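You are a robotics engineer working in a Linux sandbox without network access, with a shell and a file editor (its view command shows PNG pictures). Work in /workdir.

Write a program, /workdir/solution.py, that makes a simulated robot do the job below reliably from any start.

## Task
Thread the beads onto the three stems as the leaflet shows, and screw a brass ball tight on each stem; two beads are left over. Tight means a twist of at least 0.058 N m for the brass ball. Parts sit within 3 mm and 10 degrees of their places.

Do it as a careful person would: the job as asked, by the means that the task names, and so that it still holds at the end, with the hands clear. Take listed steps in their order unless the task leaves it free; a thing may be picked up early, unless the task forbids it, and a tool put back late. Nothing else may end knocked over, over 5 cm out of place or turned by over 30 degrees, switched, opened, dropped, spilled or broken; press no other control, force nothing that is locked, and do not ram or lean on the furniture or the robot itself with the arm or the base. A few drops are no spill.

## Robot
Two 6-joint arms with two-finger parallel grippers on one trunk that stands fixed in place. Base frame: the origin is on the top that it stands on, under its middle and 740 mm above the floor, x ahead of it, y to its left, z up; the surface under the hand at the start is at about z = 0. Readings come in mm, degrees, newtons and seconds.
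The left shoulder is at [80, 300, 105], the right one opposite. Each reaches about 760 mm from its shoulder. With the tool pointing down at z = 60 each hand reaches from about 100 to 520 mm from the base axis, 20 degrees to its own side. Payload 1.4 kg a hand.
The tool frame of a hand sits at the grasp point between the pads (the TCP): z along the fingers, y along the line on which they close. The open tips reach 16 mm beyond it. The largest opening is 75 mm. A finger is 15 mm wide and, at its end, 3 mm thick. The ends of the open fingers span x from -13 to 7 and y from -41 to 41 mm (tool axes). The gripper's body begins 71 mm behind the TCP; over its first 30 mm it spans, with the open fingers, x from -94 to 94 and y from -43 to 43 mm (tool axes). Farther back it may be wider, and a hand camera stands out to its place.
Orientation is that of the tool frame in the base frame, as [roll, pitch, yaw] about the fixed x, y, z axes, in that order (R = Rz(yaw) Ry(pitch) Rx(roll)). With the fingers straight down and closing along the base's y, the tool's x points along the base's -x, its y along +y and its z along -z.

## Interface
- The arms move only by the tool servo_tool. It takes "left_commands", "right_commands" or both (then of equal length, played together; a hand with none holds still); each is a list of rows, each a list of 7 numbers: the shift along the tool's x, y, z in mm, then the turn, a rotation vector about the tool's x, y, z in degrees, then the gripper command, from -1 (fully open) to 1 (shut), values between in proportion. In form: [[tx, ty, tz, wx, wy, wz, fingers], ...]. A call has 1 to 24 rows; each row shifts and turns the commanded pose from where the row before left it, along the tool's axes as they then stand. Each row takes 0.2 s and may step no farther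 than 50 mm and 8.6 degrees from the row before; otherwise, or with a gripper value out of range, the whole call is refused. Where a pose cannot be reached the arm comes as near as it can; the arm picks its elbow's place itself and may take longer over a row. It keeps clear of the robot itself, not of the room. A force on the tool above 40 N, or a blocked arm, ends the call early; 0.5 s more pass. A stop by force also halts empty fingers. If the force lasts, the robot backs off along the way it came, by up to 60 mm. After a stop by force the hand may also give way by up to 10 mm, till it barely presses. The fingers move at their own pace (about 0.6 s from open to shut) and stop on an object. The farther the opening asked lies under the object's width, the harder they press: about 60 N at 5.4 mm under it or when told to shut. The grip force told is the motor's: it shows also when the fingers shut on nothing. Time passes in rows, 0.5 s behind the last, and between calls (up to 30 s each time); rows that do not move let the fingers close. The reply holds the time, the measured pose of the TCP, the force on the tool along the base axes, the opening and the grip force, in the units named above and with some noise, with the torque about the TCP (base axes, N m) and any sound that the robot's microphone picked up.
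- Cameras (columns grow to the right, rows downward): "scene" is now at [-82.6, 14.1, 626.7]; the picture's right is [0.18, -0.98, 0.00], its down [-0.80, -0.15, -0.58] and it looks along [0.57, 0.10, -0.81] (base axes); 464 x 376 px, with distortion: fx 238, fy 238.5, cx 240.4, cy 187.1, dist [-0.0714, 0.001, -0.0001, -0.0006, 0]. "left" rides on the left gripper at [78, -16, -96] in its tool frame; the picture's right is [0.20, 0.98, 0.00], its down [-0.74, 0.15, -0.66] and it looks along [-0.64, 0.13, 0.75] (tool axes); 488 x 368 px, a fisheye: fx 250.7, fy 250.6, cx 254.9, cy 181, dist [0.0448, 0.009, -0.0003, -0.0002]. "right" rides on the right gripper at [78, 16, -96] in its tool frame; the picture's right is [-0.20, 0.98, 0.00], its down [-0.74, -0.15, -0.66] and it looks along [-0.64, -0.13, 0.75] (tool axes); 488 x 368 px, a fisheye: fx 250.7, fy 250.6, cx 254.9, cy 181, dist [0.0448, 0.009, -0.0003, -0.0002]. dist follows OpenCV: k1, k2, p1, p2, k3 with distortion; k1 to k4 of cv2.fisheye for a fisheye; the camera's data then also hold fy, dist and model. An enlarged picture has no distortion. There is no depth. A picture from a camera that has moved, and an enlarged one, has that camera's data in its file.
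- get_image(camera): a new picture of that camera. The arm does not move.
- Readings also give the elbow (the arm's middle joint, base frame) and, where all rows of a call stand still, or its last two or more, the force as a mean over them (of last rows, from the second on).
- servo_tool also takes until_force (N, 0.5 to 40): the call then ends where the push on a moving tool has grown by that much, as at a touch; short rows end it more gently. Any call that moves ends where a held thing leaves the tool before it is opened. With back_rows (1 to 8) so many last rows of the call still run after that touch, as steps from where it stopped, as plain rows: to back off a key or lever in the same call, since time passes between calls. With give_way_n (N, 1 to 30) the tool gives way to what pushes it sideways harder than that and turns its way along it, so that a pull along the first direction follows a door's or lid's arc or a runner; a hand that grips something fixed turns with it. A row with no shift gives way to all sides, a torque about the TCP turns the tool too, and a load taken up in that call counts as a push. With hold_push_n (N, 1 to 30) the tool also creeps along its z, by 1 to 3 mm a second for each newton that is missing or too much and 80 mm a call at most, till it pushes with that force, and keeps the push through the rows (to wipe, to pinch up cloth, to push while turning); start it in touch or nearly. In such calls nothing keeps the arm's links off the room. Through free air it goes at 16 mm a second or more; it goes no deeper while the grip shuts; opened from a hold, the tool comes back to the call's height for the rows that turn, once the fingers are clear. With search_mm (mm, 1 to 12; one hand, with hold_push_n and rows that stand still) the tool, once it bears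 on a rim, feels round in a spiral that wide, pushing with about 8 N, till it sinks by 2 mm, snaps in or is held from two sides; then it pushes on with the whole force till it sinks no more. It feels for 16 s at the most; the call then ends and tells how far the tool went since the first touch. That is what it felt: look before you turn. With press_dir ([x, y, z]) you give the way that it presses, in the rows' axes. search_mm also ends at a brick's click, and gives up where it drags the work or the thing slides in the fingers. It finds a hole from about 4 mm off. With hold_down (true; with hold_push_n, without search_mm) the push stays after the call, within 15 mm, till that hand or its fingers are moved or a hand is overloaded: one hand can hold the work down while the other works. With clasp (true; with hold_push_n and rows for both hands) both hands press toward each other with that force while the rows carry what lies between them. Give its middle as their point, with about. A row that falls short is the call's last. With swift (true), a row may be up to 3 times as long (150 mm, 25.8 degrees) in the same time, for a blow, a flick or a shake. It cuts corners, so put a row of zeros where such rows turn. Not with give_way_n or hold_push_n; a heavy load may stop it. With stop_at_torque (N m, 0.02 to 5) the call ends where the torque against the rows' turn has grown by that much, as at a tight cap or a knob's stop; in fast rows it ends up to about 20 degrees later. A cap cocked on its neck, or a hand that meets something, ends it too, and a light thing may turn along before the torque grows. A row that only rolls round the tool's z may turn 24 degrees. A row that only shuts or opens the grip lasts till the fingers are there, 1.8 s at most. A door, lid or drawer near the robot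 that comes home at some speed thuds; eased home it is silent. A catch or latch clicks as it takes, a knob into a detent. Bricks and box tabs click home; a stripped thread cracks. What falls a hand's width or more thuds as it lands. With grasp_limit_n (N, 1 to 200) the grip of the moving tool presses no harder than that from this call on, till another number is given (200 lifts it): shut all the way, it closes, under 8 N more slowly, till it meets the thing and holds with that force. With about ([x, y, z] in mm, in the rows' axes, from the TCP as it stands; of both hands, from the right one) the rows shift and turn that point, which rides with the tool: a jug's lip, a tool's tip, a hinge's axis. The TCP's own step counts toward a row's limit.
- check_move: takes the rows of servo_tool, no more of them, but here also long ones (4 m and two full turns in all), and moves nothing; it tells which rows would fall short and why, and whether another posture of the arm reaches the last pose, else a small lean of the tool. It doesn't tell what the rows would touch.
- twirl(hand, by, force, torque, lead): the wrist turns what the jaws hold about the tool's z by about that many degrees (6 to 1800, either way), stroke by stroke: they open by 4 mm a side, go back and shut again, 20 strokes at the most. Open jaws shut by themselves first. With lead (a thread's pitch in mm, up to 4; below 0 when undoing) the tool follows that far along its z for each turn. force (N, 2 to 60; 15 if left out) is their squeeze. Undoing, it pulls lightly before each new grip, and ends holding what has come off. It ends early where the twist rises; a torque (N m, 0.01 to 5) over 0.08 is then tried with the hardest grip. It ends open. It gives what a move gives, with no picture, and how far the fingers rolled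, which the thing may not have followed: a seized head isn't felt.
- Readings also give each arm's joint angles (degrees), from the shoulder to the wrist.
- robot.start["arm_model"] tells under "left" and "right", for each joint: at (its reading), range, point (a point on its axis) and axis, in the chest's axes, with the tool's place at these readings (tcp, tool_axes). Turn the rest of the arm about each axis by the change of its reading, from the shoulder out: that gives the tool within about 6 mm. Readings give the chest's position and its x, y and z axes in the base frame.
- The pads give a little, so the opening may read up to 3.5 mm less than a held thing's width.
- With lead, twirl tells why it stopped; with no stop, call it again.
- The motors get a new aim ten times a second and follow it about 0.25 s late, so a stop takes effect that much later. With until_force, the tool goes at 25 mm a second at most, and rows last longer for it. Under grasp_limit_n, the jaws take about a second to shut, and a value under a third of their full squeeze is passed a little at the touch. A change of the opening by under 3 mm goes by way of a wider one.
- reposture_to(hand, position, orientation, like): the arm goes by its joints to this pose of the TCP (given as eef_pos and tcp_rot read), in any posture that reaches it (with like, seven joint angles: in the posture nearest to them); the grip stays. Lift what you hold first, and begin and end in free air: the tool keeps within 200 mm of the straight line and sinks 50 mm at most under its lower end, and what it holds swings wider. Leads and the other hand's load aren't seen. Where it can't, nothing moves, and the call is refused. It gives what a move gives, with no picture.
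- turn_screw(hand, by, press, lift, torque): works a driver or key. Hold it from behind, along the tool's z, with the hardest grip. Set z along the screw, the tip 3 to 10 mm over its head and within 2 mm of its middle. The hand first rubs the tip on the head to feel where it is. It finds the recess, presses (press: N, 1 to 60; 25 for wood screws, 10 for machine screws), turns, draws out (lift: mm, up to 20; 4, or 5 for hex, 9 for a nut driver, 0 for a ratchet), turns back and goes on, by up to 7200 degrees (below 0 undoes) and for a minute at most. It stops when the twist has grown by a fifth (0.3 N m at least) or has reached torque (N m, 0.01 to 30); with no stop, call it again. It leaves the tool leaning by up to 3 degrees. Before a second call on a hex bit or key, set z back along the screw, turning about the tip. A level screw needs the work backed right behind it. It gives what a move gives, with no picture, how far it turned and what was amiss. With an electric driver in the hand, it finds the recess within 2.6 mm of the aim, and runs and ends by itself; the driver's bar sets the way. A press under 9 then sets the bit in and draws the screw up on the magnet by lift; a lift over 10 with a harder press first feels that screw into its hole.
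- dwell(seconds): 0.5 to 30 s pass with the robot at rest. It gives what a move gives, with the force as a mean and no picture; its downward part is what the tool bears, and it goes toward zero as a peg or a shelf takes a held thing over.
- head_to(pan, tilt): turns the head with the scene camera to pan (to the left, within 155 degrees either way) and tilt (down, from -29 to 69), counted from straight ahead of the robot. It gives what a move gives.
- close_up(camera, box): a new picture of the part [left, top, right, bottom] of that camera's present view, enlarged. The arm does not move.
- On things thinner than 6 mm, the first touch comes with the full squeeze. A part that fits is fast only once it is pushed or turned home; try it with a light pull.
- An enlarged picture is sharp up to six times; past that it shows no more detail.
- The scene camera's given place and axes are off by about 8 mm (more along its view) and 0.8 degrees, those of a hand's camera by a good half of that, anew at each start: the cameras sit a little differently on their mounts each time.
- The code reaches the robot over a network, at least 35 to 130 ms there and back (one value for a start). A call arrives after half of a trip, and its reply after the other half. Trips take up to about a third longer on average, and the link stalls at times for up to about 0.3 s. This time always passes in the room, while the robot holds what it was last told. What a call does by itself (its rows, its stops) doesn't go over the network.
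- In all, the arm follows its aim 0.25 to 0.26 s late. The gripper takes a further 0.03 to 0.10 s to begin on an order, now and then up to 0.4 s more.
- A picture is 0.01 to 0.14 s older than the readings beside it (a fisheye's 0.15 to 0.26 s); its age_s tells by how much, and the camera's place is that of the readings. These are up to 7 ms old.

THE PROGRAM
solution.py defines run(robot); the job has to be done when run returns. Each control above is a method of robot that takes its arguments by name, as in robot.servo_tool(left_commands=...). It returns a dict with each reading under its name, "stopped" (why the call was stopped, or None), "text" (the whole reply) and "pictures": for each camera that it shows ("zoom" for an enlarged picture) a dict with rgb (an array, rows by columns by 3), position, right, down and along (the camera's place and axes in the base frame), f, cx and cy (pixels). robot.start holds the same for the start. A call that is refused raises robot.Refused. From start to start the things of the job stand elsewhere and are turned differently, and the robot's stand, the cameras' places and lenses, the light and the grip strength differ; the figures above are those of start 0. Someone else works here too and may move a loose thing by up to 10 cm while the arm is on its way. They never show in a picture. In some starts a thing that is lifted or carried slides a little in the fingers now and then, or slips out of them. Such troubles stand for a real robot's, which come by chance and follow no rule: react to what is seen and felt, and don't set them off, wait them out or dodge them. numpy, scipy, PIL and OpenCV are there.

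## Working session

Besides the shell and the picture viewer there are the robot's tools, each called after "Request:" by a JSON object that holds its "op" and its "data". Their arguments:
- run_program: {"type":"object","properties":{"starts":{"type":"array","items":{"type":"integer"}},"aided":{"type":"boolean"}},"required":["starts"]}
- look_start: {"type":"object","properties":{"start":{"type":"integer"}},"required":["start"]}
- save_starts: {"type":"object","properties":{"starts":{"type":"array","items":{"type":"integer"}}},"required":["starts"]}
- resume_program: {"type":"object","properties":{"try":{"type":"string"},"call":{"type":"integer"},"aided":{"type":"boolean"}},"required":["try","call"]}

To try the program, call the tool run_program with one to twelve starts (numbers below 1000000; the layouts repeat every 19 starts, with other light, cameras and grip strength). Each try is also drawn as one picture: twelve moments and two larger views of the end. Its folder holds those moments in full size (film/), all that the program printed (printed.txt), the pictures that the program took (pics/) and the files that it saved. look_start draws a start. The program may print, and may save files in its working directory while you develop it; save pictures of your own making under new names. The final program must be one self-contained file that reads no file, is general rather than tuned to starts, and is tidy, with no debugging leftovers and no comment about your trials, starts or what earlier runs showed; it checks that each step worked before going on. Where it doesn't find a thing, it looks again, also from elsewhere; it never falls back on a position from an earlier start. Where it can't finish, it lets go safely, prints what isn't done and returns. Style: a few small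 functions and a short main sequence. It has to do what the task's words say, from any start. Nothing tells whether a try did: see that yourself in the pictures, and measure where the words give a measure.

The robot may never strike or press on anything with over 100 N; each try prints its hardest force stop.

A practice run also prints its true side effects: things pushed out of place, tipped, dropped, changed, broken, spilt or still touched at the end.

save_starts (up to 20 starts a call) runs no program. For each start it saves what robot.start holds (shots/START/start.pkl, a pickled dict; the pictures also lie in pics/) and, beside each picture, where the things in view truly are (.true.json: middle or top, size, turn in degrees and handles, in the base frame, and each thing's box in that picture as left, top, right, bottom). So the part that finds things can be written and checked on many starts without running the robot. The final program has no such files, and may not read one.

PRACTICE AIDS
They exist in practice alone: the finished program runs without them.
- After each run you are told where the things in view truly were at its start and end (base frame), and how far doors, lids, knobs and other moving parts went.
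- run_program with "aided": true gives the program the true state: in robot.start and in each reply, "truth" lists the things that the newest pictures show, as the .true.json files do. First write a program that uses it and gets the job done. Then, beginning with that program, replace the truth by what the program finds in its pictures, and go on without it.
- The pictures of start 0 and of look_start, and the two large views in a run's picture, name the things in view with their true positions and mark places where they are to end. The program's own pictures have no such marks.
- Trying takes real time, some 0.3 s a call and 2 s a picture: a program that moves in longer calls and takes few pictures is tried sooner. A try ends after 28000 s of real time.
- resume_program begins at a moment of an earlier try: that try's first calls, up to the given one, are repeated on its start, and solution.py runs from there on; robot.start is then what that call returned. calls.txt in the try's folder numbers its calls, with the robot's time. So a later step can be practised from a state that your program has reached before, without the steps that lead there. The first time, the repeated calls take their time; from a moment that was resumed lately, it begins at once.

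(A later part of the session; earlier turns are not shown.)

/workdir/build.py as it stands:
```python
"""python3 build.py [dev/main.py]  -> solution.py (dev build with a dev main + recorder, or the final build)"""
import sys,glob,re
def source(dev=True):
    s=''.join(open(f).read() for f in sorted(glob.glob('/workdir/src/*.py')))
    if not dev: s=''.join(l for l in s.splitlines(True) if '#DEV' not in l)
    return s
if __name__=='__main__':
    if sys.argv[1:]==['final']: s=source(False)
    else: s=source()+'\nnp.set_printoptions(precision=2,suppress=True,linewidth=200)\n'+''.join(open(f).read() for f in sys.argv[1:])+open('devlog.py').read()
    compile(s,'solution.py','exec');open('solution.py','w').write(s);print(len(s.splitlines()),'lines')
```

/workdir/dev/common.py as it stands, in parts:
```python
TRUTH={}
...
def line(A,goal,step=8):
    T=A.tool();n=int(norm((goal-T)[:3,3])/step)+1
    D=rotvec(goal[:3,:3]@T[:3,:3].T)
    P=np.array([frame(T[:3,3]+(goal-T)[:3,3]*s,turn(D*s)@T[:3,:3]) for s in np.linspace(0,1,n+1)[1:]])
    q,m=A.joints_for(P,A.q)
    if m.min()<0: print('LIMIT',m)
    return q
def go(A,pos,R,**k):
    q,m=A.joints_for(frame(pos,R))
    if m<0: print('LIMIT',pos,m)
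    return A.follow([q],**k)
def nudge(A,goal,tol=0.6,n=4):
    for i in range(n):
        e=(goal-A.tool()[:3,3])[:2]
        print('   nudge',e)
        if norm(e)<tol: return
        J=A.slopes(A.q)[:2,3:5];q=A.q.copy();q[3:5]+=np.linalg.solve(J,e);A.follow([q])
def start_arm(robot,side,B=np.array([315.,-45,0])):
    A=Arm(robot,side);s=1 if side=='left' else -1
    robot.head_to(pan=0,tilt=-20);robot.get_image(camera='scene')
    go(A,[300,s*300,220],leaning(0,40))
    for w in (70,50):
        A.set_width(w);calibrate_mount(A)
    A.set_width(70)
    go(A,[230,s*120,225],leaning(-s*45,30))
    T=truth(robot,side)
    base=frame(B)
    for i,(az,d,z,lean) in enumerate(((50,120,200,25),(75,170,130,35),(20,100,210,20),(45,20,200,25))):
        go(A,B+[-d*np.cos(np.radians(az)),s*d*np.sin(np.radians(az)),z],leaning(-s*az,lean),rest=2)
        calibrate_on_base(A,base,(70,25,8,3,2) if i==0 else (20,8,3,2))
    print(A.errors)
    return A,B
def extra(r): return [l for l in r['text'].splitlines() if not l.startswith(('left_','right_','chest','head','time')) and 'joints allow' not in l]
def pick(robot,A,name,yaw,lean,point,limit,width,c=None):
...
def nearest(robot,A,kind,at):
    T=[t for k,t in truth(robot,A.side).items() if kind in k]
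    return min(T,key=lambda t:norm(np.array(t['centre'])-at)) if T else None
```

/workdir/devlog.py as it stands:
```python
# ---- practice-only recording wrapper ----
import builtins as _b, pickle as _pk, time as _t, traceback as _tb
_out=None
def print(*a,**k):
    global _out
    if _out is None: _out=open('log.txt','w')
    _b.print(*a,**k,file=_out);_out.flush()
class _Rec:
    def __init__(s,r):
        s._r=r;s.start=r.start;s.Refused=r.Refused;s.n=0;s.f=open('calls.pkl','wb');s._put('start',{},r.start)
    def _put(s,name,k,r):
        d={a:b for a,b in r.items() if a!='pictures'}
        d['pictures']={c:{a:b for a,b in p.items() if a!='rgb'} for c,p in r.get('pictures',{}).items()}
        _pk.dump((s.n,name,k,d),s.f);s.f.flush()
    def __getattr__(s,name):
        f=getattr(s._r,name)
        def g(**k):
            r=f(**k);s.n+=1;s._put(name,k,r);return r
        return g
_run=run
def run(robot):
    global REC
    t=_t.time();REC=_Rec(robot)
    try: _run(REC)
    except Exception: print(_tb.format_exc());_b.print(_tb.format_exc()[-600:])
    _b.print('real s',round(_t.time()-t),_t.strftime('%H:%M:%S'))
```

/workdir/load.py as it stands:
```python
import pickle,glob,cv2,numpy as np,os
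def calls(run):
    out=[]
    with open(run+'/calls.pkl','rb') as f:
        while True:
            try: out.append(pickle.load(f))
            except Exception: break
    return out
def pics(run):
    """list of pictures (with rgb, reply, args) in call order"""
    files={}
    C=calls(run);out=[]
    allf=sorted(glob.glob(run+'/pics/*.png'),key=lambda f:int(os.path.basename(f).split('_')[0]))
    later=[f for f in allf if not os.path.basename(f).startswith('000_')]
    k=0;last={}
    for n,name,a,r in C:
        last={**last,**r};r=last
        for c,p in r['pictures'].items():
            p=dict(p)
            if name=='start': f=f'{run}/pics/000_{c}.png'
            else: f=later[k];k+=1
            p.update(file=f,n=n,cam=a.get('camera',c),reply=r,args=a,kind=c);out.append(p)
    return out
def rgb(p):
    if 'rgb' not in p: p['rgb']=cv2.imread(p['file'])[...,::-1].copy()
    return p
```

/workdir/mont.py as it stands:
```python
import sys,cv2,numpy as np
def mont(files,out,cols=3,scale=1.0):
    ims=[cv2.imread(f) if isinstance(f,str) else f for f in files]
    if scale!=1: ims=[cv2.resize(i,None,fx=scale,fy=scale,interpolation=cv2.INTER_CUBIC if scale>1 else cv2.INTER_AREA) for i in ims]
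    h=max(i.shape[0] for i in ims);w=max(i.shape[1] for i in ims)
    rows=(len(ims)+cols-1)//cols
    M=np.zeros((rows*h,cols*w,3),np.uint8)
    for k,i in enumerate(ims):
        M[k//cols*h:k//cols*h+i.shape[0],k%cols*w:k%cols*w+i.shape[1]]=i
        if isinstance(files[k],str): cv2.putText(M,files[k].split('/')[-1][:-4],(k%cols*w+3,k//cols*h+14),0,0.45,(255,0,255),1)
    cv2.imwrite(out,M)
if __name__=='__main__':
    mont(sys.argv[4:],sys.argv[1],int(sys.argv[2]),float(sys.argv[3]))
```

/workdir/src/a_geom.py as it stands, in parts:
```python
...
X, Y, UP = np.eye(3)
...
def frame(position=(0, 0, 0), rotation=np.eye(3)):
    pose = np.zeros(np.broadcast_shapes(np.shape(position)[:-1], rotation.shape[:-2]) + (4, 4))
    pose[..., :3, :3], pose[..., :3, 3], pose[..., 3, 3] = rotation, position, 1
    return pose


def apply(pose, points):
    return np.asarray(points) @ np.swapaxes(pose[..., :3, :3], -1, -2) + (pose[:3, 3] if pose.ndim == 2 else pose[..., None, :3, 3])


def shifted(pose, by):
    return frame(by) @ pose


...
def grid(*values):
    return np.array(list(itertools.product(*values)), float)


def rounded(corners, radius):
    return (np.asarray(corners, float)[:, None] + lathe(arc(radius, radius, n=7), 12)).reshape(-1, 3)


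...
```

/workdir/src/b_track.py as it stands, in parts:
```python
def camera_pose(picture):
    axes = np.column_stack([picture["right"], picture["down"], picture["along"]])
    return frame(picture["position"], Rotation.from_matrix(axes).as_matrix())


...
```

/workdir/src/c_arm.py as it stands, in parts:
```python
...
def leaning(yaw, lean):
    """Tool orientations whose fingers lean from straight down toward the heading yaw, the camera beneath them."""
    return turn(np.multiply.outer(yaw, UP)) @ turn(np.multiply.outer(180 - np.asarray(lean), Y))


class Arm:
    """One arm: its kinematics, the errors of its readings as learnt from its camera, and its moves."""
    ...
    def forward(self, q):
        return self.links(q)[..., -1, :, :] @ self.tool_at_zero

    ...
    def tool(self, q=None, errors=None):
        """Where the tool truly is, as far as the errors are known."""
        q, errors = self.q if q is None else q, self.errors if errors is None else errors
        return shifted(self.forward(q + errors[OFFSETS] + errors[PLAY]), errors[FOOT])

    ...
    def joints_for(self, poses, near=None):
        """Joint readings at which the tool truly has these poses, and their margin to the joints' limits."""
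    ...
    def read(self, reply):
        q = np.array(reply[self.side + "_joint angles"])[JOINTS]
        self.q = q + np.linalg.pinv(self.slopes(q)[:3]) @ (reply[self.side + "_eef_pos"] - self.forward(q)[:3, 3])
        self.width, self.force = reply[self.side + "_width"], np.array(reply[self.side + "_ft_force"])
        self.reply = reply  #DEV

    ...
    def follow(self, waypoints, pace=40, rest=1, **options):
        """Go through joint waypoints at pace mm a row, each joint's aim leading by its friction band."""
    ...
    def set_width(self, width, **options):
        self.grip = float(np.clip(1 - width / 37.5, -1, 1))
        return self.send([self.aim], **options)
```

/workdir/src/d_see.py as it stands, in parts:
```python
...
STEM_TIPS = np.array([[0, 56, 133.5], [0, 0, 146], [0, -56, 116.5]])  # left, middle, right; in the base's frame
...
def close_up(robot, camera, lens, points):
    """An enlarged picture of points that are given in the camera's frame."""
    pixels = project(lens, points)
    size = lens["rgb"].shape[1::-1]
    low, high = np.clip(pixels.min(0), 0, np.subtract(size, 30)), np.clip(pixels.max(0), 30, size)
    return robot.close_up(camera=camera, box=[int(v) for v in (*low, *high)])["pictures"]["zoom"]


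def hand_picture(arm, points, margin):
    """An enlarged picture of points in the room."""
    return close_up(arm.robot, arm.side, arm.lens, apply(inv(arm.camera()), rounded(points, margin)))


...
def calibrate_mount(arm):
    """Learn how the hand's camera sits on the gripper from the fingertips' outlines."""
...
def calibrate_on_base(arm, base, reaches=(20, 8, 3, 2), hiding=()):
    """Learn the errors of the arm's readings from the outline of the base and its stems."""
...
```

```bash
cd /workdir; cat > t_x.py <<'E'
from load import *
import build
exec(build.source());np.set_printoptions(precision=0,suppress=True,linewidth=200)
run='runs/013_start0'
class R: start=calls(run)[0][3]
A=Arm(R,'right')
D=pickle.load(open(run+'/checks.pkl','rb'));q=np.array([d[0] for d in D]);bad=np.array(['short' in d[1] for d in D])
T=A.forward(q)
im=np.full((500,1500,3),255,np.uint8)
for k,pt in enumerate(([78,16,-96],[0,0,0],[-44,0,-100])):
  P=apply(T,[pt])[:,0];r=np.hypot(P[:,0]-60,P[:,1]+300)
  for a,z,b in zip(r,P[:,2],bad): cv2.circle(im,(int(k*500+a*1.4),int(480-z*2)),3,(0,0,255) if b else (0,160,0),-1)
  for x in range(0,350,50): cv2.line(im,(int(k*500+x*1.4),0),(int(k*500+x*1.4),500),(200,200,200))
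for z in range(0,250,50): cv2.line(im,(0,480-2*z),(1500,480-2*z),(200,200,200))
cv2.imwrite('v/a.png',im)
P=apply(T,[[78,16,-96]])[:,0];r=np.hypot(P[:,0]-60,P[:,1]+300);rt=np.hypot(T[:,0,3]-60,T[:,1,3]+300)
for i in np.where(bad&(r>110))[0]: print(q[i],T[i,:3,3],P[i],round(r[i]),round(rt[i]),D[i][1][75:110])
E
python3 t_x.py
```

```text
[ 82. -35. 153.  62.  86. -76.] [ 104. -205.   16.] [ 177. -248.  107.] 128 104 ody; short by 43.0 mm and 26.0 degr
[ 68. -28. 157.  18. 115.  29.] [ 187. -117.   12.] [  74. -164.   34.] 136 222 ody; short by 21.0 mm and 3.0 degre
[ 14. -40. 156.  67.  89.  69.] [ 117. -241.   16.] [  89. -169.  113.] 135 82 ody; short by 65.0 mm and 16.0 degr
[ 90. -14. 146.  61. 105. -55.] [ 138. -194.   28.] [ 166. -227.  144.] 129 131 ody; short by 10.0 mm and 8.0 degre
[-35. -41. 153.  70.  94.  82.] [ 147. -322.   25.] [ 203. -256.  115.] 149 89 ody; short by 45.0 mm and 24.0 degr
[ 76.   9. 120.  53. 112.  88.] [145. -32.  14.] [44.  9. 74.] 309 281 ody; short by 22.0 mm and 1.0 degre
[-11. -22. 147.  76.  65.  51.] [ 135. -212.   73.] [ 145. -190.  195.] 139 116 ody; short by 9.0 mm and 4.0 degree
[ 11.  -3. 144.  64.  70.  38.] [ 123. -204.   29.] [ 117. -180.  151.] 133 115 ody; short by 5.0 mm and 1.0 degree
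[ 94.  25. 104.  66. 105. -50.] [116. -24.  27.] [140. -55. 146.] 258 282 ody; short by 35.0 mm and 12.0 degr
[  9. -51. 158.  75.  90.  77.] [ 101. -250.   16.] [  90. -171.  112.] 132 65 ody; short by 91.0 mm and 25.0 degr
[ 65. -38. 155.  70. 117.  98.] [ 129. -242.   16.] [  42. -166.   63.] 135 90 ody; short by 49.0 mm and 8.0 degre
[-69. -27. 151.  64.  79.  60.] [ 154. -353.   26.] [ 203. -324.  138.] 145 108 ody; short by 15.0 mm and 11.0 degr
[ 88. -32. 153.  58. 120.  82.] [ 108. -183.   15.] [  -8. -174.   59.] 143 127 ody; short by 19.0 mm and 2.0 degre
[ 72. -33. 153.  62.  92. -66.] [ 129. -229.   16.] [ 175. -288.  116.] 116 99 ody; short by 30.0 mm and 18.0 degr
[ -5. -44. 145.  82. 122.  88.] [ 133. -357.   71.] [ 158. -241.  111.] 114 92 ody; short by 26.0 mm and 12.0 degr
[ 77. -14. 150.  57. 115. -68.] [ 189. -219.   27.] [ 204. -242.  149.] 155 152 ody; short by 8.0 mm and 8.0 degree
[ 99.  -8. 140.  49. 130.  87.] [ 99. -93.  15.] [ -23. -101.   38.] 216 210 ody; short by 4.0 mm and 1.0 degree
[115. -12. 148.  59. 111. -60.] [ 103. -166.   28.] [ 131. -178.  149.] 142 141 ody; short by 22.0 mm and 18.0 degr
[-46. -29. 153.  62.  85.  48.] [ 144. -321.   17.] [ 168. -258.  122.] 116 87 ody; short by 35.0 mm and 15.0 degr
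[ 22. -46. 144.  83.  83. -83.] [ 134. -295.   71.] [ 145. -384.  157.] 120 74 ody; short by 36.0 mm and 19.0 degr
[100.  -7. 148.  55. 114. -59.] [ 140. -176.   18.] [ 158. -193.  140.] 145 147 ody; short by 14.0 mm and 12.0 degr
[116.   1. 149.  53. 123. -58.] [ 124. -153.   19.] [ 124. -163.  143.] 151 160 ody; short by 19.0 mm and 17.0 degr
[ 31. -49. 157.  75.  84. -94.] [ 129. -290.   16.] [ 168. -370.  103.] 129 69 ody; short by 71.0 mm and 36.0 degr
[ 15. -37. 151.  65. 100.  75.] [ 153. -262.   25.] [ 124. -171.  106.] 144 101 ody; short by 30.0 mm and 8.0 degre
[-20.  -9. 143.  78.  66.  34.] [ 142. -235.   74.] [ 156. -225.  198.] 122 105 ody; short by 4.0 mm and 2.0 degree
[107.  -6. 133.  61. 118. -80.] [114. -83.  71.] [137. -89. 193.] 225 224 ody; short by 30.0 mm and 17.0 degr
[ 15. -46. 144.  83.  94.  81.] [ 117. -252.   70.] [ 101. -167.  160.] 140 75 ody; short by 42.0 mm and 14.0 degr
[   1.  -43.  155.   72.   78. -105.] [ 141. -307.   15.] [ 153. -404.   93.] 140 81 ody; short by 54.0 mm and 23.0 degr
[ 53. -31. 152.  64.  99. -74.] [ 171. -268.   26.] [ 197. -322.  135.] 139 115 ody; short by 9.0 mm and 6.0 degree
```

View /workdir/v/a.png

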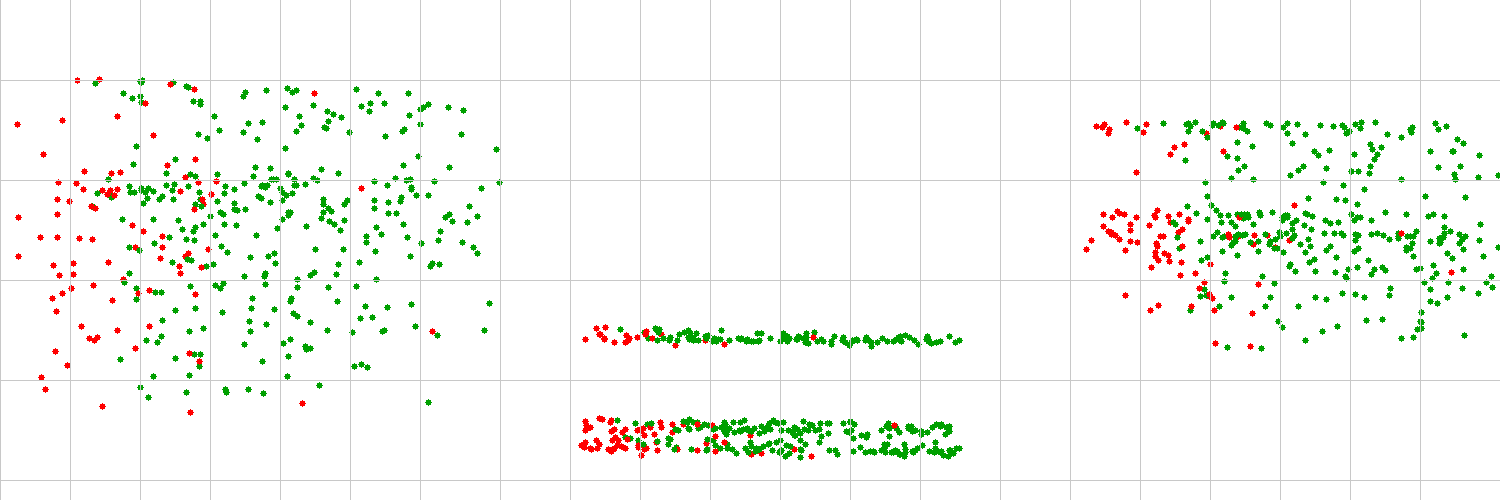

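```bash
cd /workdir; python3 - <<'E'
s=open('dev/common.py').read()
s=s.replace("robot.head_to(pan=0,tilt=-20);robot.get_image(camera='scene')","""robot.head_to(pan=0,tilt=-20);robot.get_image(camera='scene');robot.head_to(pan=0,tilt=58)
    o='right' if side=='left' else 'left';O=Arm(robot,o);go(O,[195,-s*534,220],leaning(-s*60,50));robot.get_image(camera=o)""")
s+='''
def scene_zoom(robot,points,margin):
    p=robot.close_up(camera='scene',box=[200,150,260,200])['pictures']['zoom'] if 'scene' not in TRUTH else TRUTH['scene']
    TRUTH['scene']=p
    return close_up(robot,'scene',robot.start['pictures']['scene'],apply(inv(camera_pose(p)),rounded(points,margin)))
'''
open('dev/common.py','w').write(s)
E
cat > dev/e4.py <<'E'
def run(robot):
    TRUTH.update({t['name']:t for t in robot.start['truth']})
    A,B=start_arm(robot,'right')
    p=np.array([0,0,8.]);L=25;Y0,Y1=90,-10
    pick(robot,A,'brass ball',60,L,p,15,40,np.array([188,-47,17.]))
    tip=B+STEM_TIPS[2];R=leaning(Y0,L)
    go(A,tip+75*UP-R@p,R)
    go(A,tip+(17+8)*UP-R@p,R,pace=15,rest=2)
    scene_zoom(robot,[B+[0,-100,0],B+[0,100,150]],40)
    calibrate_on_base(A,frame(B),hiding=[apply(A.tool(),rounded([p],14))])
    t=nearest(robot,A,'ball',tip);c=apply(inv(A.tool()),np.array(t['centre'])+4*UP);print('in hand',c,t)
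    nudge(A,tip-A.tool()[:3,:3]@c)
    def rep(tag,pic=True):
        if pic: hand_picture(A,[tip+8*UP],22)
        t=nearest(robot,A,'ball',tip);b=TRUTH.get('three-stem base',{})
        print(tag,A.reply['time'],apply(A.tool(),c)-tip,'F',A.force,'T',A.reply['right_ft_torque'],'lag',A.aim-A.q,A.width,A.reply['right_grip_force'],extra(A.reply),A.reply['stopped'],t and (t['centre'],t['yaw'],t['tilt']),b.get('centre'),b.get('yaw'))
    rep('hover')
    def at(yaw,z): R=leaning(yaw,L);return frame(tip+z*UP-R@c,R)
    for z in (19,15,12):
        A.follow(line(A,at(Y0,z)),pace=4);rep('down')
    z=apply(A.tool(),c)[2]-tip[2]-1.5
    for k in range(14):
        qs=A.joints_for(np.array([at(y,z) for y in np.linspace(Y0,Y1,16)[1:]]),A.q)[0]
        A.follow(qs);rep('turned')
        z=apply(A.tool(),c)[2]-tip[2]
        A.set_width(28)
        if k==0: rep('open')
        qs=A.joints_for(np.array([at(y,z) for y in np.linspace(Y1,Y0,16)[1:]]),A.q)[0]
        A.follow(qs);rep('back',k<2)
        A.set_width(0,grasp_limit_n=15)
        if A.width<10: break
        z-=0.3
    A.set_width(40);A.follow(line(A,shifted(A.tool(),40*UP)));rep('off')
    scene_zoom(robot,[B+[0,-100,0],B+[0,100,150]],40)
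E
python3 build.py dev/common.py dev/e4.py
```

```text
524 lines
```

Request:
{"op": "run_program", "data": {"starts": [0], "aided": true}}

```text
start 0: the program ran to its end; ended at 194 s after 155 calls; force stops 0; side effects: none; picture: runs/014_start0/film.png
truly, at the start (base frame, mm): orange disc bead middle [255.0, 145.0, 18.0], turned -90.0 degrees; teal round bead middle [179.0, -167.0, 9.0], turned 103.0 degrees; yellow barrel bead middle [449.0, -285.0, 25.0], turned 148.0 degrees; white round bead middle [398.0, -245.0, 21.0], turned -123.0 degrees; red double-cone bead middle [294.0, 108.0, 22.0], turned -169.0 degrees; blue barrel bead middle [308.0, -180.0, 25.0], turned -90.0 degrees; white cube bead middle [312.0, 286.0, 8.0], turned 131.0 degrees; red round bead middle [231.0, 204.0, 21.0], turned -177.0 degrees; teal barrel bead middle [225.0, -233.0, 25.0], turned 24.0 degrees; yellow double-cone bead middle [394.0, 156.0, 22.0], turned 9.0 degrees; teal disc bead middle [343.0, -275.0, 18.0], turned -115.0 degrees; blue cube bead middle [335.0, 176.0, 20.0], turned -101.0 degrees; yellow round bead middle [278.0, -237.0, 21.0], turned 23.0 degrees; white disc bead middle [361.0, -180.0, 18.0], turned -90.0 degrees; orange round bead middle [363.0, 241.0, 21.0], turned -86.0 degrees; brass ball middle [188.0, -47.0, 13.0], turned 0.0 degrees
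truly, at the end (base frame, mm): orange disc bead middle [255.0, 145.0, 18.0], turned -90.0 degrees; teal round bead middle [179.0, -167.0, 9.0], turned 103.0 degrees; yellow barrel bead middle [449.0, -285.0, 25.0], turned 147.0 degrees; white round bead middle [398.0, -245.0, 21.0], turned -123.0 degrees; red double-cone bead middle [294.0, 108.0, 22.0], turned -169.0 degrees; blue barrel bead middle [308.0, -180.0, 25.0], turned -90.0 degrees; white cube bead middle [312.0, 286.0, 8.0], turned 131.0 degrees; red round bead middle [231.0, 204.0, 21.0], turned -177.0 degrees; teal barrel bead middle [225.0, -233.0, 25.0], turned 23.0 degrees; yellow double-cone bead middle [394.0, 156.0, 22.0], turned 9.0 degrees; teal disc bead middle [343.0, -275.0, 18.0], turned -115.0 degrees; blue cube bead middle [335.0, 176.0, 20.0], turned -101.0 degrees; yellow round bead middle [278.0, -237.0, 21.0], turned 23.0 degrees; white disc bead middle [361.0, -180.0, 18.0], turned -90.0 degrees; orange round bead middle [363.0, 241.0, 21.0], turned -86.0 degrees; brass ball middle [313.0, -101.0, 123.0], turned 75.0 degrees
real s 420 06:34:07
```

```bash
cd /workdir; cat $(ls -d runs/* | tail -1)/log.txt | cut -c1-300
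```

```text
   fit 1 mount [0.94 0.95] [-1.97  0.45 -1.38 -0.04 -0.06 -0.14]
   fit 2 mount [0.92 0.95] [-2.5   0.34 -1.29 -0.1   0.16 -0.2 ]
   fit 3 base [0.99 0.8  0.86 0.9 ] [-3.99  4.16  3.32]
   fit 4 base [0.93 0.81 0.91 0.76] [ 0.42 -1.06 -0.36]
   fit 5 base [0.99 0.92 0.96 0.93] [ 0.39 -0.15 -0.35]
   fit 6 base [0.96 0.9  0.93 0.9 ] [-1.17  0.11 -0.71]
[ 0.25 -0.78  0.29 -1.5  -0.13  1.91  0.06  0.04  0.09  0.02  0.15  0.1  -4.83 -1.12 -0.47 -2.17  0.45 -1.13 -0.07  0.08 -0.2 ]
at grasp [-1.13 -0.96 -0.82] [0.  1.2 3.5] []
None 16.9 15.7 [ 0.2 -0.7  3. ] 32.7
None 16.9 [-1.3 -0.9 -4.9]
   fit 7 base [0.92 1.   0.56 0.93] [ 1.15 -0.56  0.4 ]
in hand [-2.73 -0.25  6.87] {'name': 'brass ball', 'centre': [316.0, -101.0, 136.0], 'size': [18.0, 18.0, 26.0], 'yaw': 29.0, 'tilt': 1, 'foot_top_z': [123.0, 149.0]}
   nudge [-1.  0.]
   nudge [-0.    0.29]
hover 40.8 [-0.02 -0.3  23.16] F [ 0.7 -0.3 -0.4] T [-0.01, -0.14, 0.0] lag [-0.04 -0.05  0.01  0.86 -0.92 -0.11] 16.9 16.2 [] None ([314.0, -101.0, 136.0], 29.0, 2) [315.0, -45.0, 79.0] -90.0
down 42.1 [-2.09 -1.98 16.04] F [5.9 3.8 2.8] T [-0.15, 0.1, -0.08] lag [ 0.04 -0.94  0.71 -1.32 -0.8  -0.66] 16.9 16.1 [] None ([313.0, -102.0, 129.0], 29.0, 1) [315.0, -45.0, 79.0] -90.0
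down 43.3 [ 0.58 -0.34 13.16] F [5.7 1.6 3.4] T [-0.06, 0.11, 0.0] lag [ 0.18 -0.95  0.87 -0.75 -0.4   0.34] 16.9 15.4 [] None ([315.0, -101.0, 126.0], 29.0, 0) [315.0, -45.0, 79.0] -90.0
down 44.4 [ 0.5  -0.33 13.09] F [7.1 3.  5.3] T [-0.13, 0.07, 0.0] lag [ 0.09 -0.66  1.19 -1.03 -0.79  0.32] 16.9 15.9 [] None ([315.0, -101.0, 126.0], 29.0, 0) [315.0, -45.0, 79.0] -90.0
turned 48.3 [ 0.1   0.55 13.21] F [-3.4 -5.5 -3.8] T [0.06, 0.02, 0.15] lag [ 0.22  1.1  -1.14  1.25  0.75  1.39] 16.9 15.7 [] None ([315.0, -101.0, 126.0], -70.0, 0) [315.0, -45.0, 79.0] -90.0
open 49.5 [-0.41 -0.33 11.71] F [-3.7 -4.2 -3.6] T [0.08, -0.02, 0.05] lag [ 0.26  0.8  -1.06  0.84  0.63  0.69] 27.6 0.0 [] None ([315.0, -101.0, 126.0], -70.0, 0) [315.0, -45.0, 79.0] -90.0
back 53.4 [-0.39 -0.63 11.74] F [-7.3 -1.7 -3.6] T [-0.08, -0.13, -0.12] lag [-0.38  0.67 -1.23  1.02 -1.   -1.17] 27.6 0.0 [] None ([315.0, -101.0, 126.0], -70.0, 0) [315.0, -45.0, 79.0] -90.0
turned 58.9 [ 1.09  0.21 12.24] F [-3.6 -5.7 -0.1] T [0.04, 0.03, 0.12] lag [ 0.51  0.61 -1.04  1.25  1.    1.4 ] 16.8 15.1 [] None ([315.0, -101.0, 125.0], -170.0, 0) [315.0, -45.0, 79.0] -90.0
back 63.8 [-0.85 -0.   11.78] F [-6.1 -1.6 -4.3] T [-0.03, -0.13, -0.12] lag [-0.59  1.05 -1.46  1.35 -1.19 -1.56] 27.8 0.0 [] None ([315.0, -101.0, 125.0], -170.0, 0) [315.0, -45.0, 79.0] -90.0
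turned 69.3 [ 0.41  0.23 10.86] F [-4.2 -5.8 -0.6] T [0.01, 0.0, 0.12] lag [ 0.35  0.84 -1.41  1.49  0.84  1.29] 16.9 15.8 [] None ([314.0, -101.0, 125.0], 91.0, 0) [315.0, -45.0, 79.0] -90.0
back 74.2 [-0.94 -0.39 10.29] F [-6.5 -2.8 -4.4] T [-0.05, -0.09, -0.09] lag [-0.45  1.11 -1.55  1.35 -1.01 -1.45] 27.5 0.0 [] None ([314.0, -101.0, 125.0], 90.0, 0) [315.0, -45.0, 79.0] -90.0
turned 79.6 [ 0.8   0.42 10.54] F [-3.5 -6.1  0.3] T [0.07, -0.04, 0.15] lag [ 0.26  0.57 -0.88  1.06  0.63  1.39] 16.4 15.0 [] None ([314.0, -101.0, 125.0], -9.0, 0) [315.0, -45.0, 79.0] -90.0
back 84.3 [-0.16  0.3   9.97] F [-6.6 -1.9 -4.4] T [-0.08, -0.14, -0.11] lag [-0.47  0.61 -0.98  0.99 -1.   -1.47] 27.4 0.0 [] None ([314.0, -101.0, 125.0], -9.0, 0) [315.0, -45.0, 79.0] -90.0
turned 89.7 [1.12 0.11 9.77] F [-3.4 -6.4 -0.5] T [0.02, 0.0, 0.1] lag [ 0.2   0.65 -1.11  1.29  0.36  1.28] 16.6 15.6 [] None ([314.0, -101.0, 125.0], -108.0, 0) [314.0, -45.0, 79.0] -90.0
back 94.6 [-0.73 -0.3   8.35] F [-6.6 -1.9 -4. ] T [-0.06, -0.1, -0.09] lag [-0.59  0.93 -1.51  1.37 -1.29 -1.56] 27.8 0.0 [] None ([314.0, -101.0, 125.0], -109.0, 0) [314.0, -45.0, 79.0] -90.0
turned 100.0 [0.42 0.11 8.86] F [-3.5 -5.5 -0.4] T [0.06, 0.03, 0.14] lag [ 0.13  0.73 -1.22  1.25  0.35  1.09] 16.6 15.3 [] None ([314.0, -101.0, 125.0], 152.0, 0) [314.0, -45.0, 79.0] -90.0
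back 104.8 [-0.23  1.02  7.99] F [-7.5 -1.7 -4.8] T [-0.04, -0.12, -0.08] lag [-0.72  0.88 -1.37  1.53 -1.28 -1.66] 27.6 0.0 [] None ([314.0, -101.0, 125.0], 152.0, 0) [314.0, -45.0, 79.0] -90.0
turned 110.2 [0.75 0.12 7.39] F [-3.2 -5.8  0. ] T [0.07, 0.04, 0.14] lag [ 0.04  0.81 -1.48  1.58  0.14  1.19] 16.9 15.3 [] None ([314.0, -101.0, 124.0], 52.0, 0) [314.0, -45.0, 79.0] -90.0
back 115.3 [0.08 0.62 5.35] F [-7.8 -1.  -3.7] T [-0.04, -0.1, -0.09] lag [-0.59  0.51 -1.19  1.32 -1.19 -1.66] 27.5 0.1 [] None ([314.0, -101.0, 124.0], 52.0, 0) [314.0, -45.0, 79.0] -90.0
turned 120.7 [0.55 0.03 5.16] F [-3.  -5.3 -0.3] T [0.05, 0.02, 0.11] lag [ 0.18  0.73 -1.51  1.57  0.42  1.19] 16.9 16.4 [] None ([314.0, -101.0, 124.0], -47.0, 0) [314.0, -45.0, 79.0] -91.0
back 125.8 [0.74 0.33 3.38] F [-5.9 -1.4 -3.2] T [-0.02, -0.13, -0.1] lag [-0.49  0.61 -1.26  1.52 -1.24 -1.96] 27.8 0.1 [] None ([314.0, -101.0, 124.0], -48.0, 0) [314.0, -45.0, 79.0] -91.0
turned 131.4 [0.56 0.03 3.16] F [-2.2 -6.1 -0.2] T [0.01, 0.03, 0.12] lag [ 0.09  0.69 -1.43  1.46  0.22  0.99] 16.4 14.4 [] None ([314.0, -101.0, 124.0], -147.0, 0) [314.0, -45.0, 79.0] -91.0
back 136.3 [0.12 1.05 1.48] F [-7.1 -0.5 -3.6] T [-0.06, -0.11, -0.1] lag [-0.64  0.63 -1.26  1.5  -1.21 -1.85] 28.4 0.1 [] None ([314.0, -101.0, 124.0], -147.0, 0) [314.0, -45.0, 79.0] -91.0
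turned 141.8 [ 1.28 -0.19  1.46] F [-3.9 -6.5 -0.1] T [0.12, -0.05, 0.16] lag [ 0.05  0.48 -1.16  1.26 -0.07  0.99] 15.9 13.2 [] None ([314.0, -101.0, 124.0], 113.0, 0) [314.0, -45.0, 79.0] -91.0
back 146.9 [ 0.75  0.34 -0.64] F [-7.7 -2.5 -4.2] T [-0.04, -0.13, -0.16] lag [-0.54  0.53 -1.23  1.47 -1.32 -1.76] 27.8 0.0 [] None ([314.0, -101.0, 124.0], 113.0, 0) [314.0, -45.0, 79.0] -91.0
turned 152.3 [ 0.26  0.35 -0.89] F [-3.1 -6.5 -0.4] T [-0.01, 0.04, 0.12] lag [ 0.09  0.41 -1.15  1.16  0.37  0.97] 16.1 13.4 [] None ([313.0, -101.0, 124.0], 14.0, 0) [314.0, -45.0, 79.0] -91.0
back 157.2 [-1.12  1.19 -4.02] F [-6.8 -1.7 -4.4] T [-0.02, -0.09, -0.15] lag [-0.9   1.01 -2.01  2.15 -1.49 -2.26] 28.1 0.0 [] None ([314.0, -101.0, 124.0], 14.0, 0) [314.0, -45.0, 79.0] -91.0
turned 162.7 [ 1.91 -0.19 -3.13] F [-2.6 -6.7 -0.1] T [0.04, 0.04, 0.14] lag [ 0.1   0.37 -1.16  1.36 -0.14  0.78] 16.0 14.3 [] None ([313.0, -101.0, 123.0], -86.0, 0) [314.0, -45.0, 79.0] -91.0
back 167.8 [ 0.17  1.39 -6.11] F [-6.5 -1.3 -5.1] T [-0.01, -0.11, -0.11] lag [-0.64  0.51 -1.44  1.74 -1.12 -1.86] 27.8 0.1 [] None ([313.0, -101.0, 123.0], -86.0, 0) [314.0, -45.0, 79.0] -91.0
turned 173.4 [ 1.74 -0.16 -6.11] F [-3.6 -6.4 -0.3] T [0.01, 0.0, 0.13] lag [ 0.06  0.47 -1.46  1.67 -0.17  0.89] 15.7 13.1 [] None ([313.0, -101.0, 123.0], 175.0, 0) [314.0, -45.0, 79.0] -91.0
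back 178.3 [-0.42  1.5  -8.43] F [-6.7 -2.5 -4.1] T [-0.08, -0.09, -0.08] lag [-0.79  0.58 -1.34  1.57 -1.29 -1.96] 27.6 0.1 [] None ([313.0, -101.0, 123.0], 175.0, 0) [314.0, -45.0, 79.0] -91.0
turned 183.7 [ 1.76 -0.35 -8.19] F [-3.2 -6.7 -0.1] T [0.0, 0.03, 0.15] lag [-0.03  0.56 -1.39  1.57 -0.38  0.89] 15.4 12.3 [] None ([313.0, -101.0, 123.0], 75.0, 0) [314.0, -45.0, 79.0] -91.0
back 188.8 [  0.03   1.61 -11.31] F [-7.2 -2.3 -3.7] T [-0.04, -0.1, -0.14] lag [-0.87  0.72 -1.69  2.09 -1.5  -2.16] 28.3 0.0 [] None ([313.0, -101.0, 123.0], 75.0, 0) [314.0, -45.0, 79.0] -91.0
off 193.6 [ 0.44  3.36 26.05] F [-4.7 -3.  -4.7] T [0.09, -0.1, 0.05] lag [-0.27  0.69 -1.95  2.07 -0.06 -0.09] 39.8 0.0 [] None ([313.0, -101.0, 123.0], 75.0, 0) [314.0, -45.0, 79.0] -91.0
```

```bash
cd /workdir; P=runs/007_start33/pics; python3 mont.py v/a.png 3 1.2 $P/006_zoom.png $P/007_zoom.png $P/008_zoom.png $P/009_zoom.png $P/010_zoom.png $P/011_zoom.png; tail -30 runs/007_start33/solution.py | head -5; grep -n "def run" -A22 runs/007_start33/solution.py | head -40
```

```text
    for x in (190,400):
        for y in (330,0,-330):
            c=project(p,[[x+a,y+b,10] for a in (-125,125) for b in (-185,185)])
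            r=robot.close_up(camera='scene',box=[int(v) for v in (*c.min(0),*c.max(0))])
# ---- practice-only recording wrapper ----
78:def run(robot):
79-    L=Arm(robot,'left');R=Arm(robot,'right')
80-    for A,s in ((L,1),(R,-1)):
81-        A.play([(np.array([330,s*300,170.]),pose(0,10))]+[(np.array([60+270*np.cos(a),s*(300+270*np.sin(a)),220.]),pose(s*np.degrees(a),20)) for a in np.radians([20,40,60,60])])
82-    robot.head_to(pan=0,tilt=58)
83-    p=robot.get_image(camera='scene')['pictures']['scene']
84-    for x in (190,400):
85-        for y in (330,0,-330):
86-            c=project(p,[[x+a,y+b,10] for a in (-125,125) for b in (-185,185)])
87-            r=robot.close_up(camera='scene',box=[int(v) for v in (*c.min(0),*c.max(0))])
88-# ---- practice-only recording wrapper ----
89-import builtins as _b, pickle as _pk, time as _t, traceback as _tb
90-_out=None
91-def print(*a,**k):
92-    global _out
93-    if _out is None: _out=open('log.txt','w')
94-    _b.print(*a,**k,file=_out);_out.flush()
95-class _Rec:
96-    def __init__(s,r):
97-        s._r=r;s.start=r.start;s.Refused=r.Refused;s.n=0;s.f=open('calls.pkl','wb');s._put('start',{},r.start)
98-    def _put(s,name,k,r):
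99-        d={a:b for a,b in r.items() if a!='pictures'}
100-        d['pictures']={c:{a:b for a,b in p.items() if a!='rgb'} for c,p in r.get('pictures',{}).items()}
--
108:def run(robot):
109-    global REC
110-    t=_t.time();REC=_Rec(robot)
111-    try: _run(REC)
112-    except Exception: print(_tb.format_exc());_b.print(_tb.format_exc()[-600:])
113-    _b.print('real s',round(_t.time()-t),_t.strftime('%H:%M:%S'))
```

View /workdir/v/a.png

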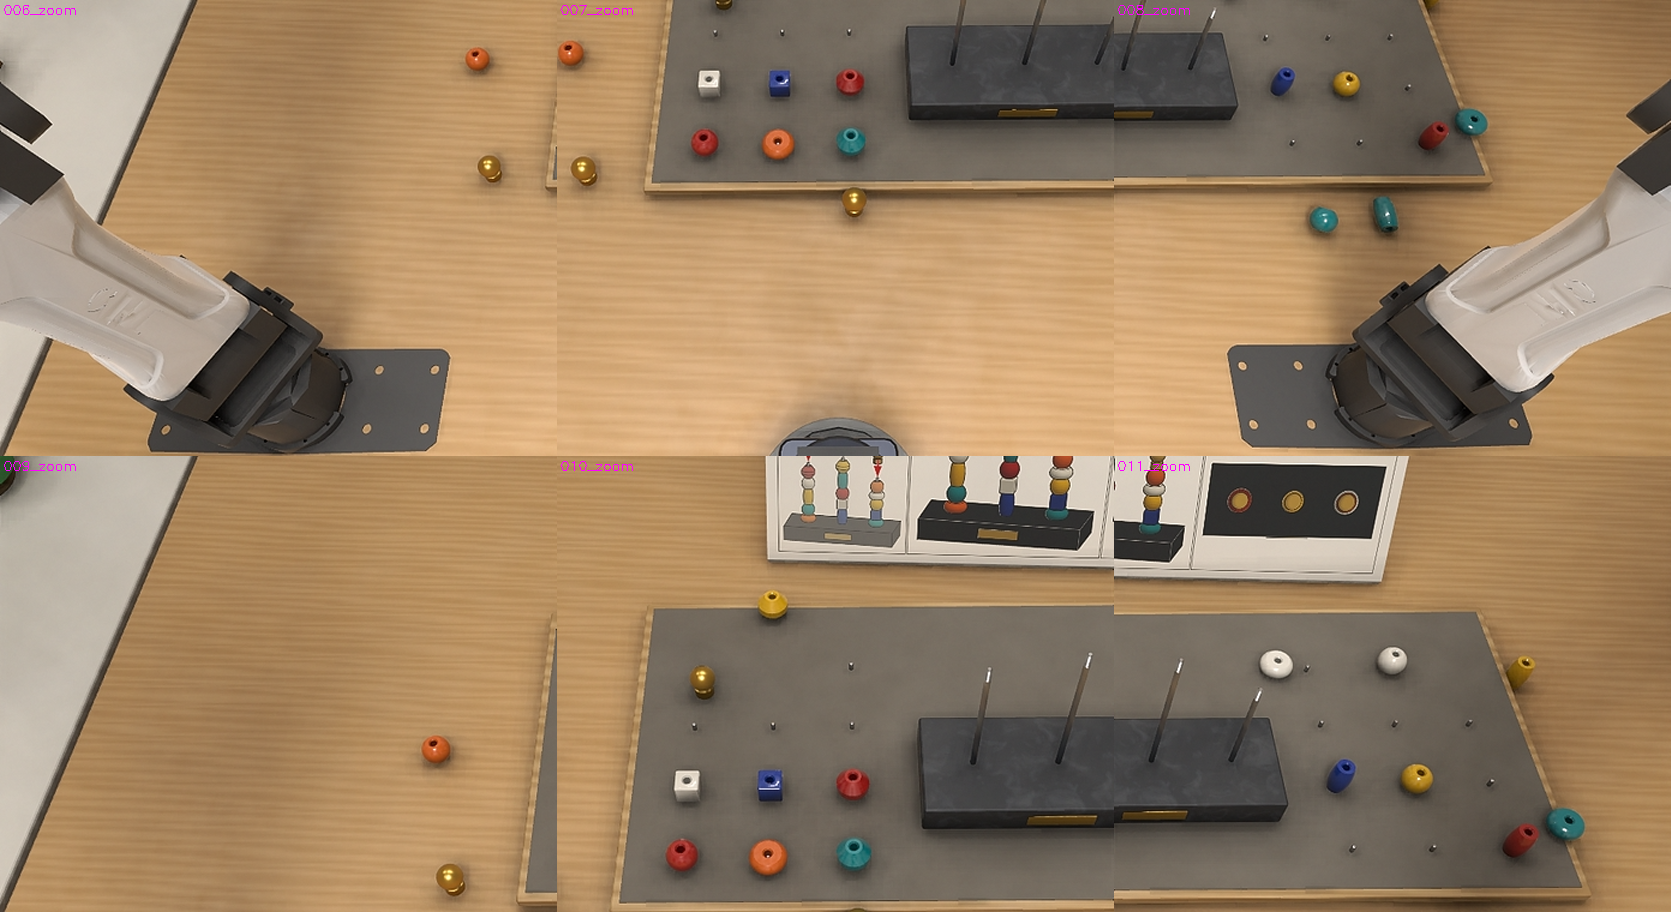

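```bash
cd /workdir; cat > dev/e5.py <<'E'
def run(robot):
    TRUTH.update({t['name']:t for t in robot.start['truth']})
    arms=[Arm(robot,s) for s in('left','right')]
    robot.head_to(pan=0,tilt=58)
    for A,s in zip(arms,(1,-1)):
        go(A,[330,s*320,200],leaning(0,25));go(A,[195,s*534,220],leaning(s*60,40))
        A.set_width(70);calibrate_mount(A);robot.get_image(camera=A.side)
    r=robot.get_image(camera='scene');p=r['pictures']['scene'];C=inv(camera_pose(p))
    for x in (190,400):
        for y in (330,0,-330):
            close_up(robot,'scene',p,apply(C,grid((x-125,x+125),(y-185,y+185),[10])))
    for A,s in zip(arms,(1,-1)):
        A.set_width(45);go(A,[300,s*320,220],leaning(0,25))
        things=[t for t in r['truth'] if s*t['centre'][1]>0 and 'base' not in t['name']]
        for t in sorted(things,key=lambda t:-abs(t['centre'][1])):
            c=np.array(t['centre']);d=c-A.points[0];az=np.degrees(np.arctan2(d[1],d[0]))
            R=leaning(az,25 if norm(d[:2])>230 else 5)
            q,m=A.joints_for(frame(c-R@[0,0,40]+130*UP,R))
            if m<2:
                R=leaning(az,38);q,m=A.joints_for(frame(c-R@[0,0,40]+130*UP,R))
            if m<2 or norm(d[:2])<170: continue
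            A.follow([q])
            low=abs(c[1]+45)>270 
            if low: go(A,c-R@[0,0,40]+30*UP,R)
            print(t);hand_picture(A,[c],35)
            if low: A.follow([q])
        go(A,[300,s*320,220],leaning(0,25))
E
python3 build.py dev/common.py dev/e5.py; python3 - <<'E'
import json,glob
for i in range(19):
    S={}
    for f in glob.glob(f'/workdir/shots/{i}/pics/*.true.json'):
        for t in json.load(open(f))['things']: S[(t['name'],tuple(t['centre']))]=t
    print(i,len(S),[k[1][:2] for k in S if 'base' in k[0]],end='; ')
E
```

```text
517 lines
0 16 []; 1 16 []; 2 16 []; 3 16 []; 4 16 []; 5 16 []; 6 16 []; 7 16 []; 8 16 []; 9 16 []; 10 16 []; 11 16 []; 12 16 []; 13 16 []; 14 16 []; 15 16 []; 16 16 []; 17 16 []; 18 16 []; 
```

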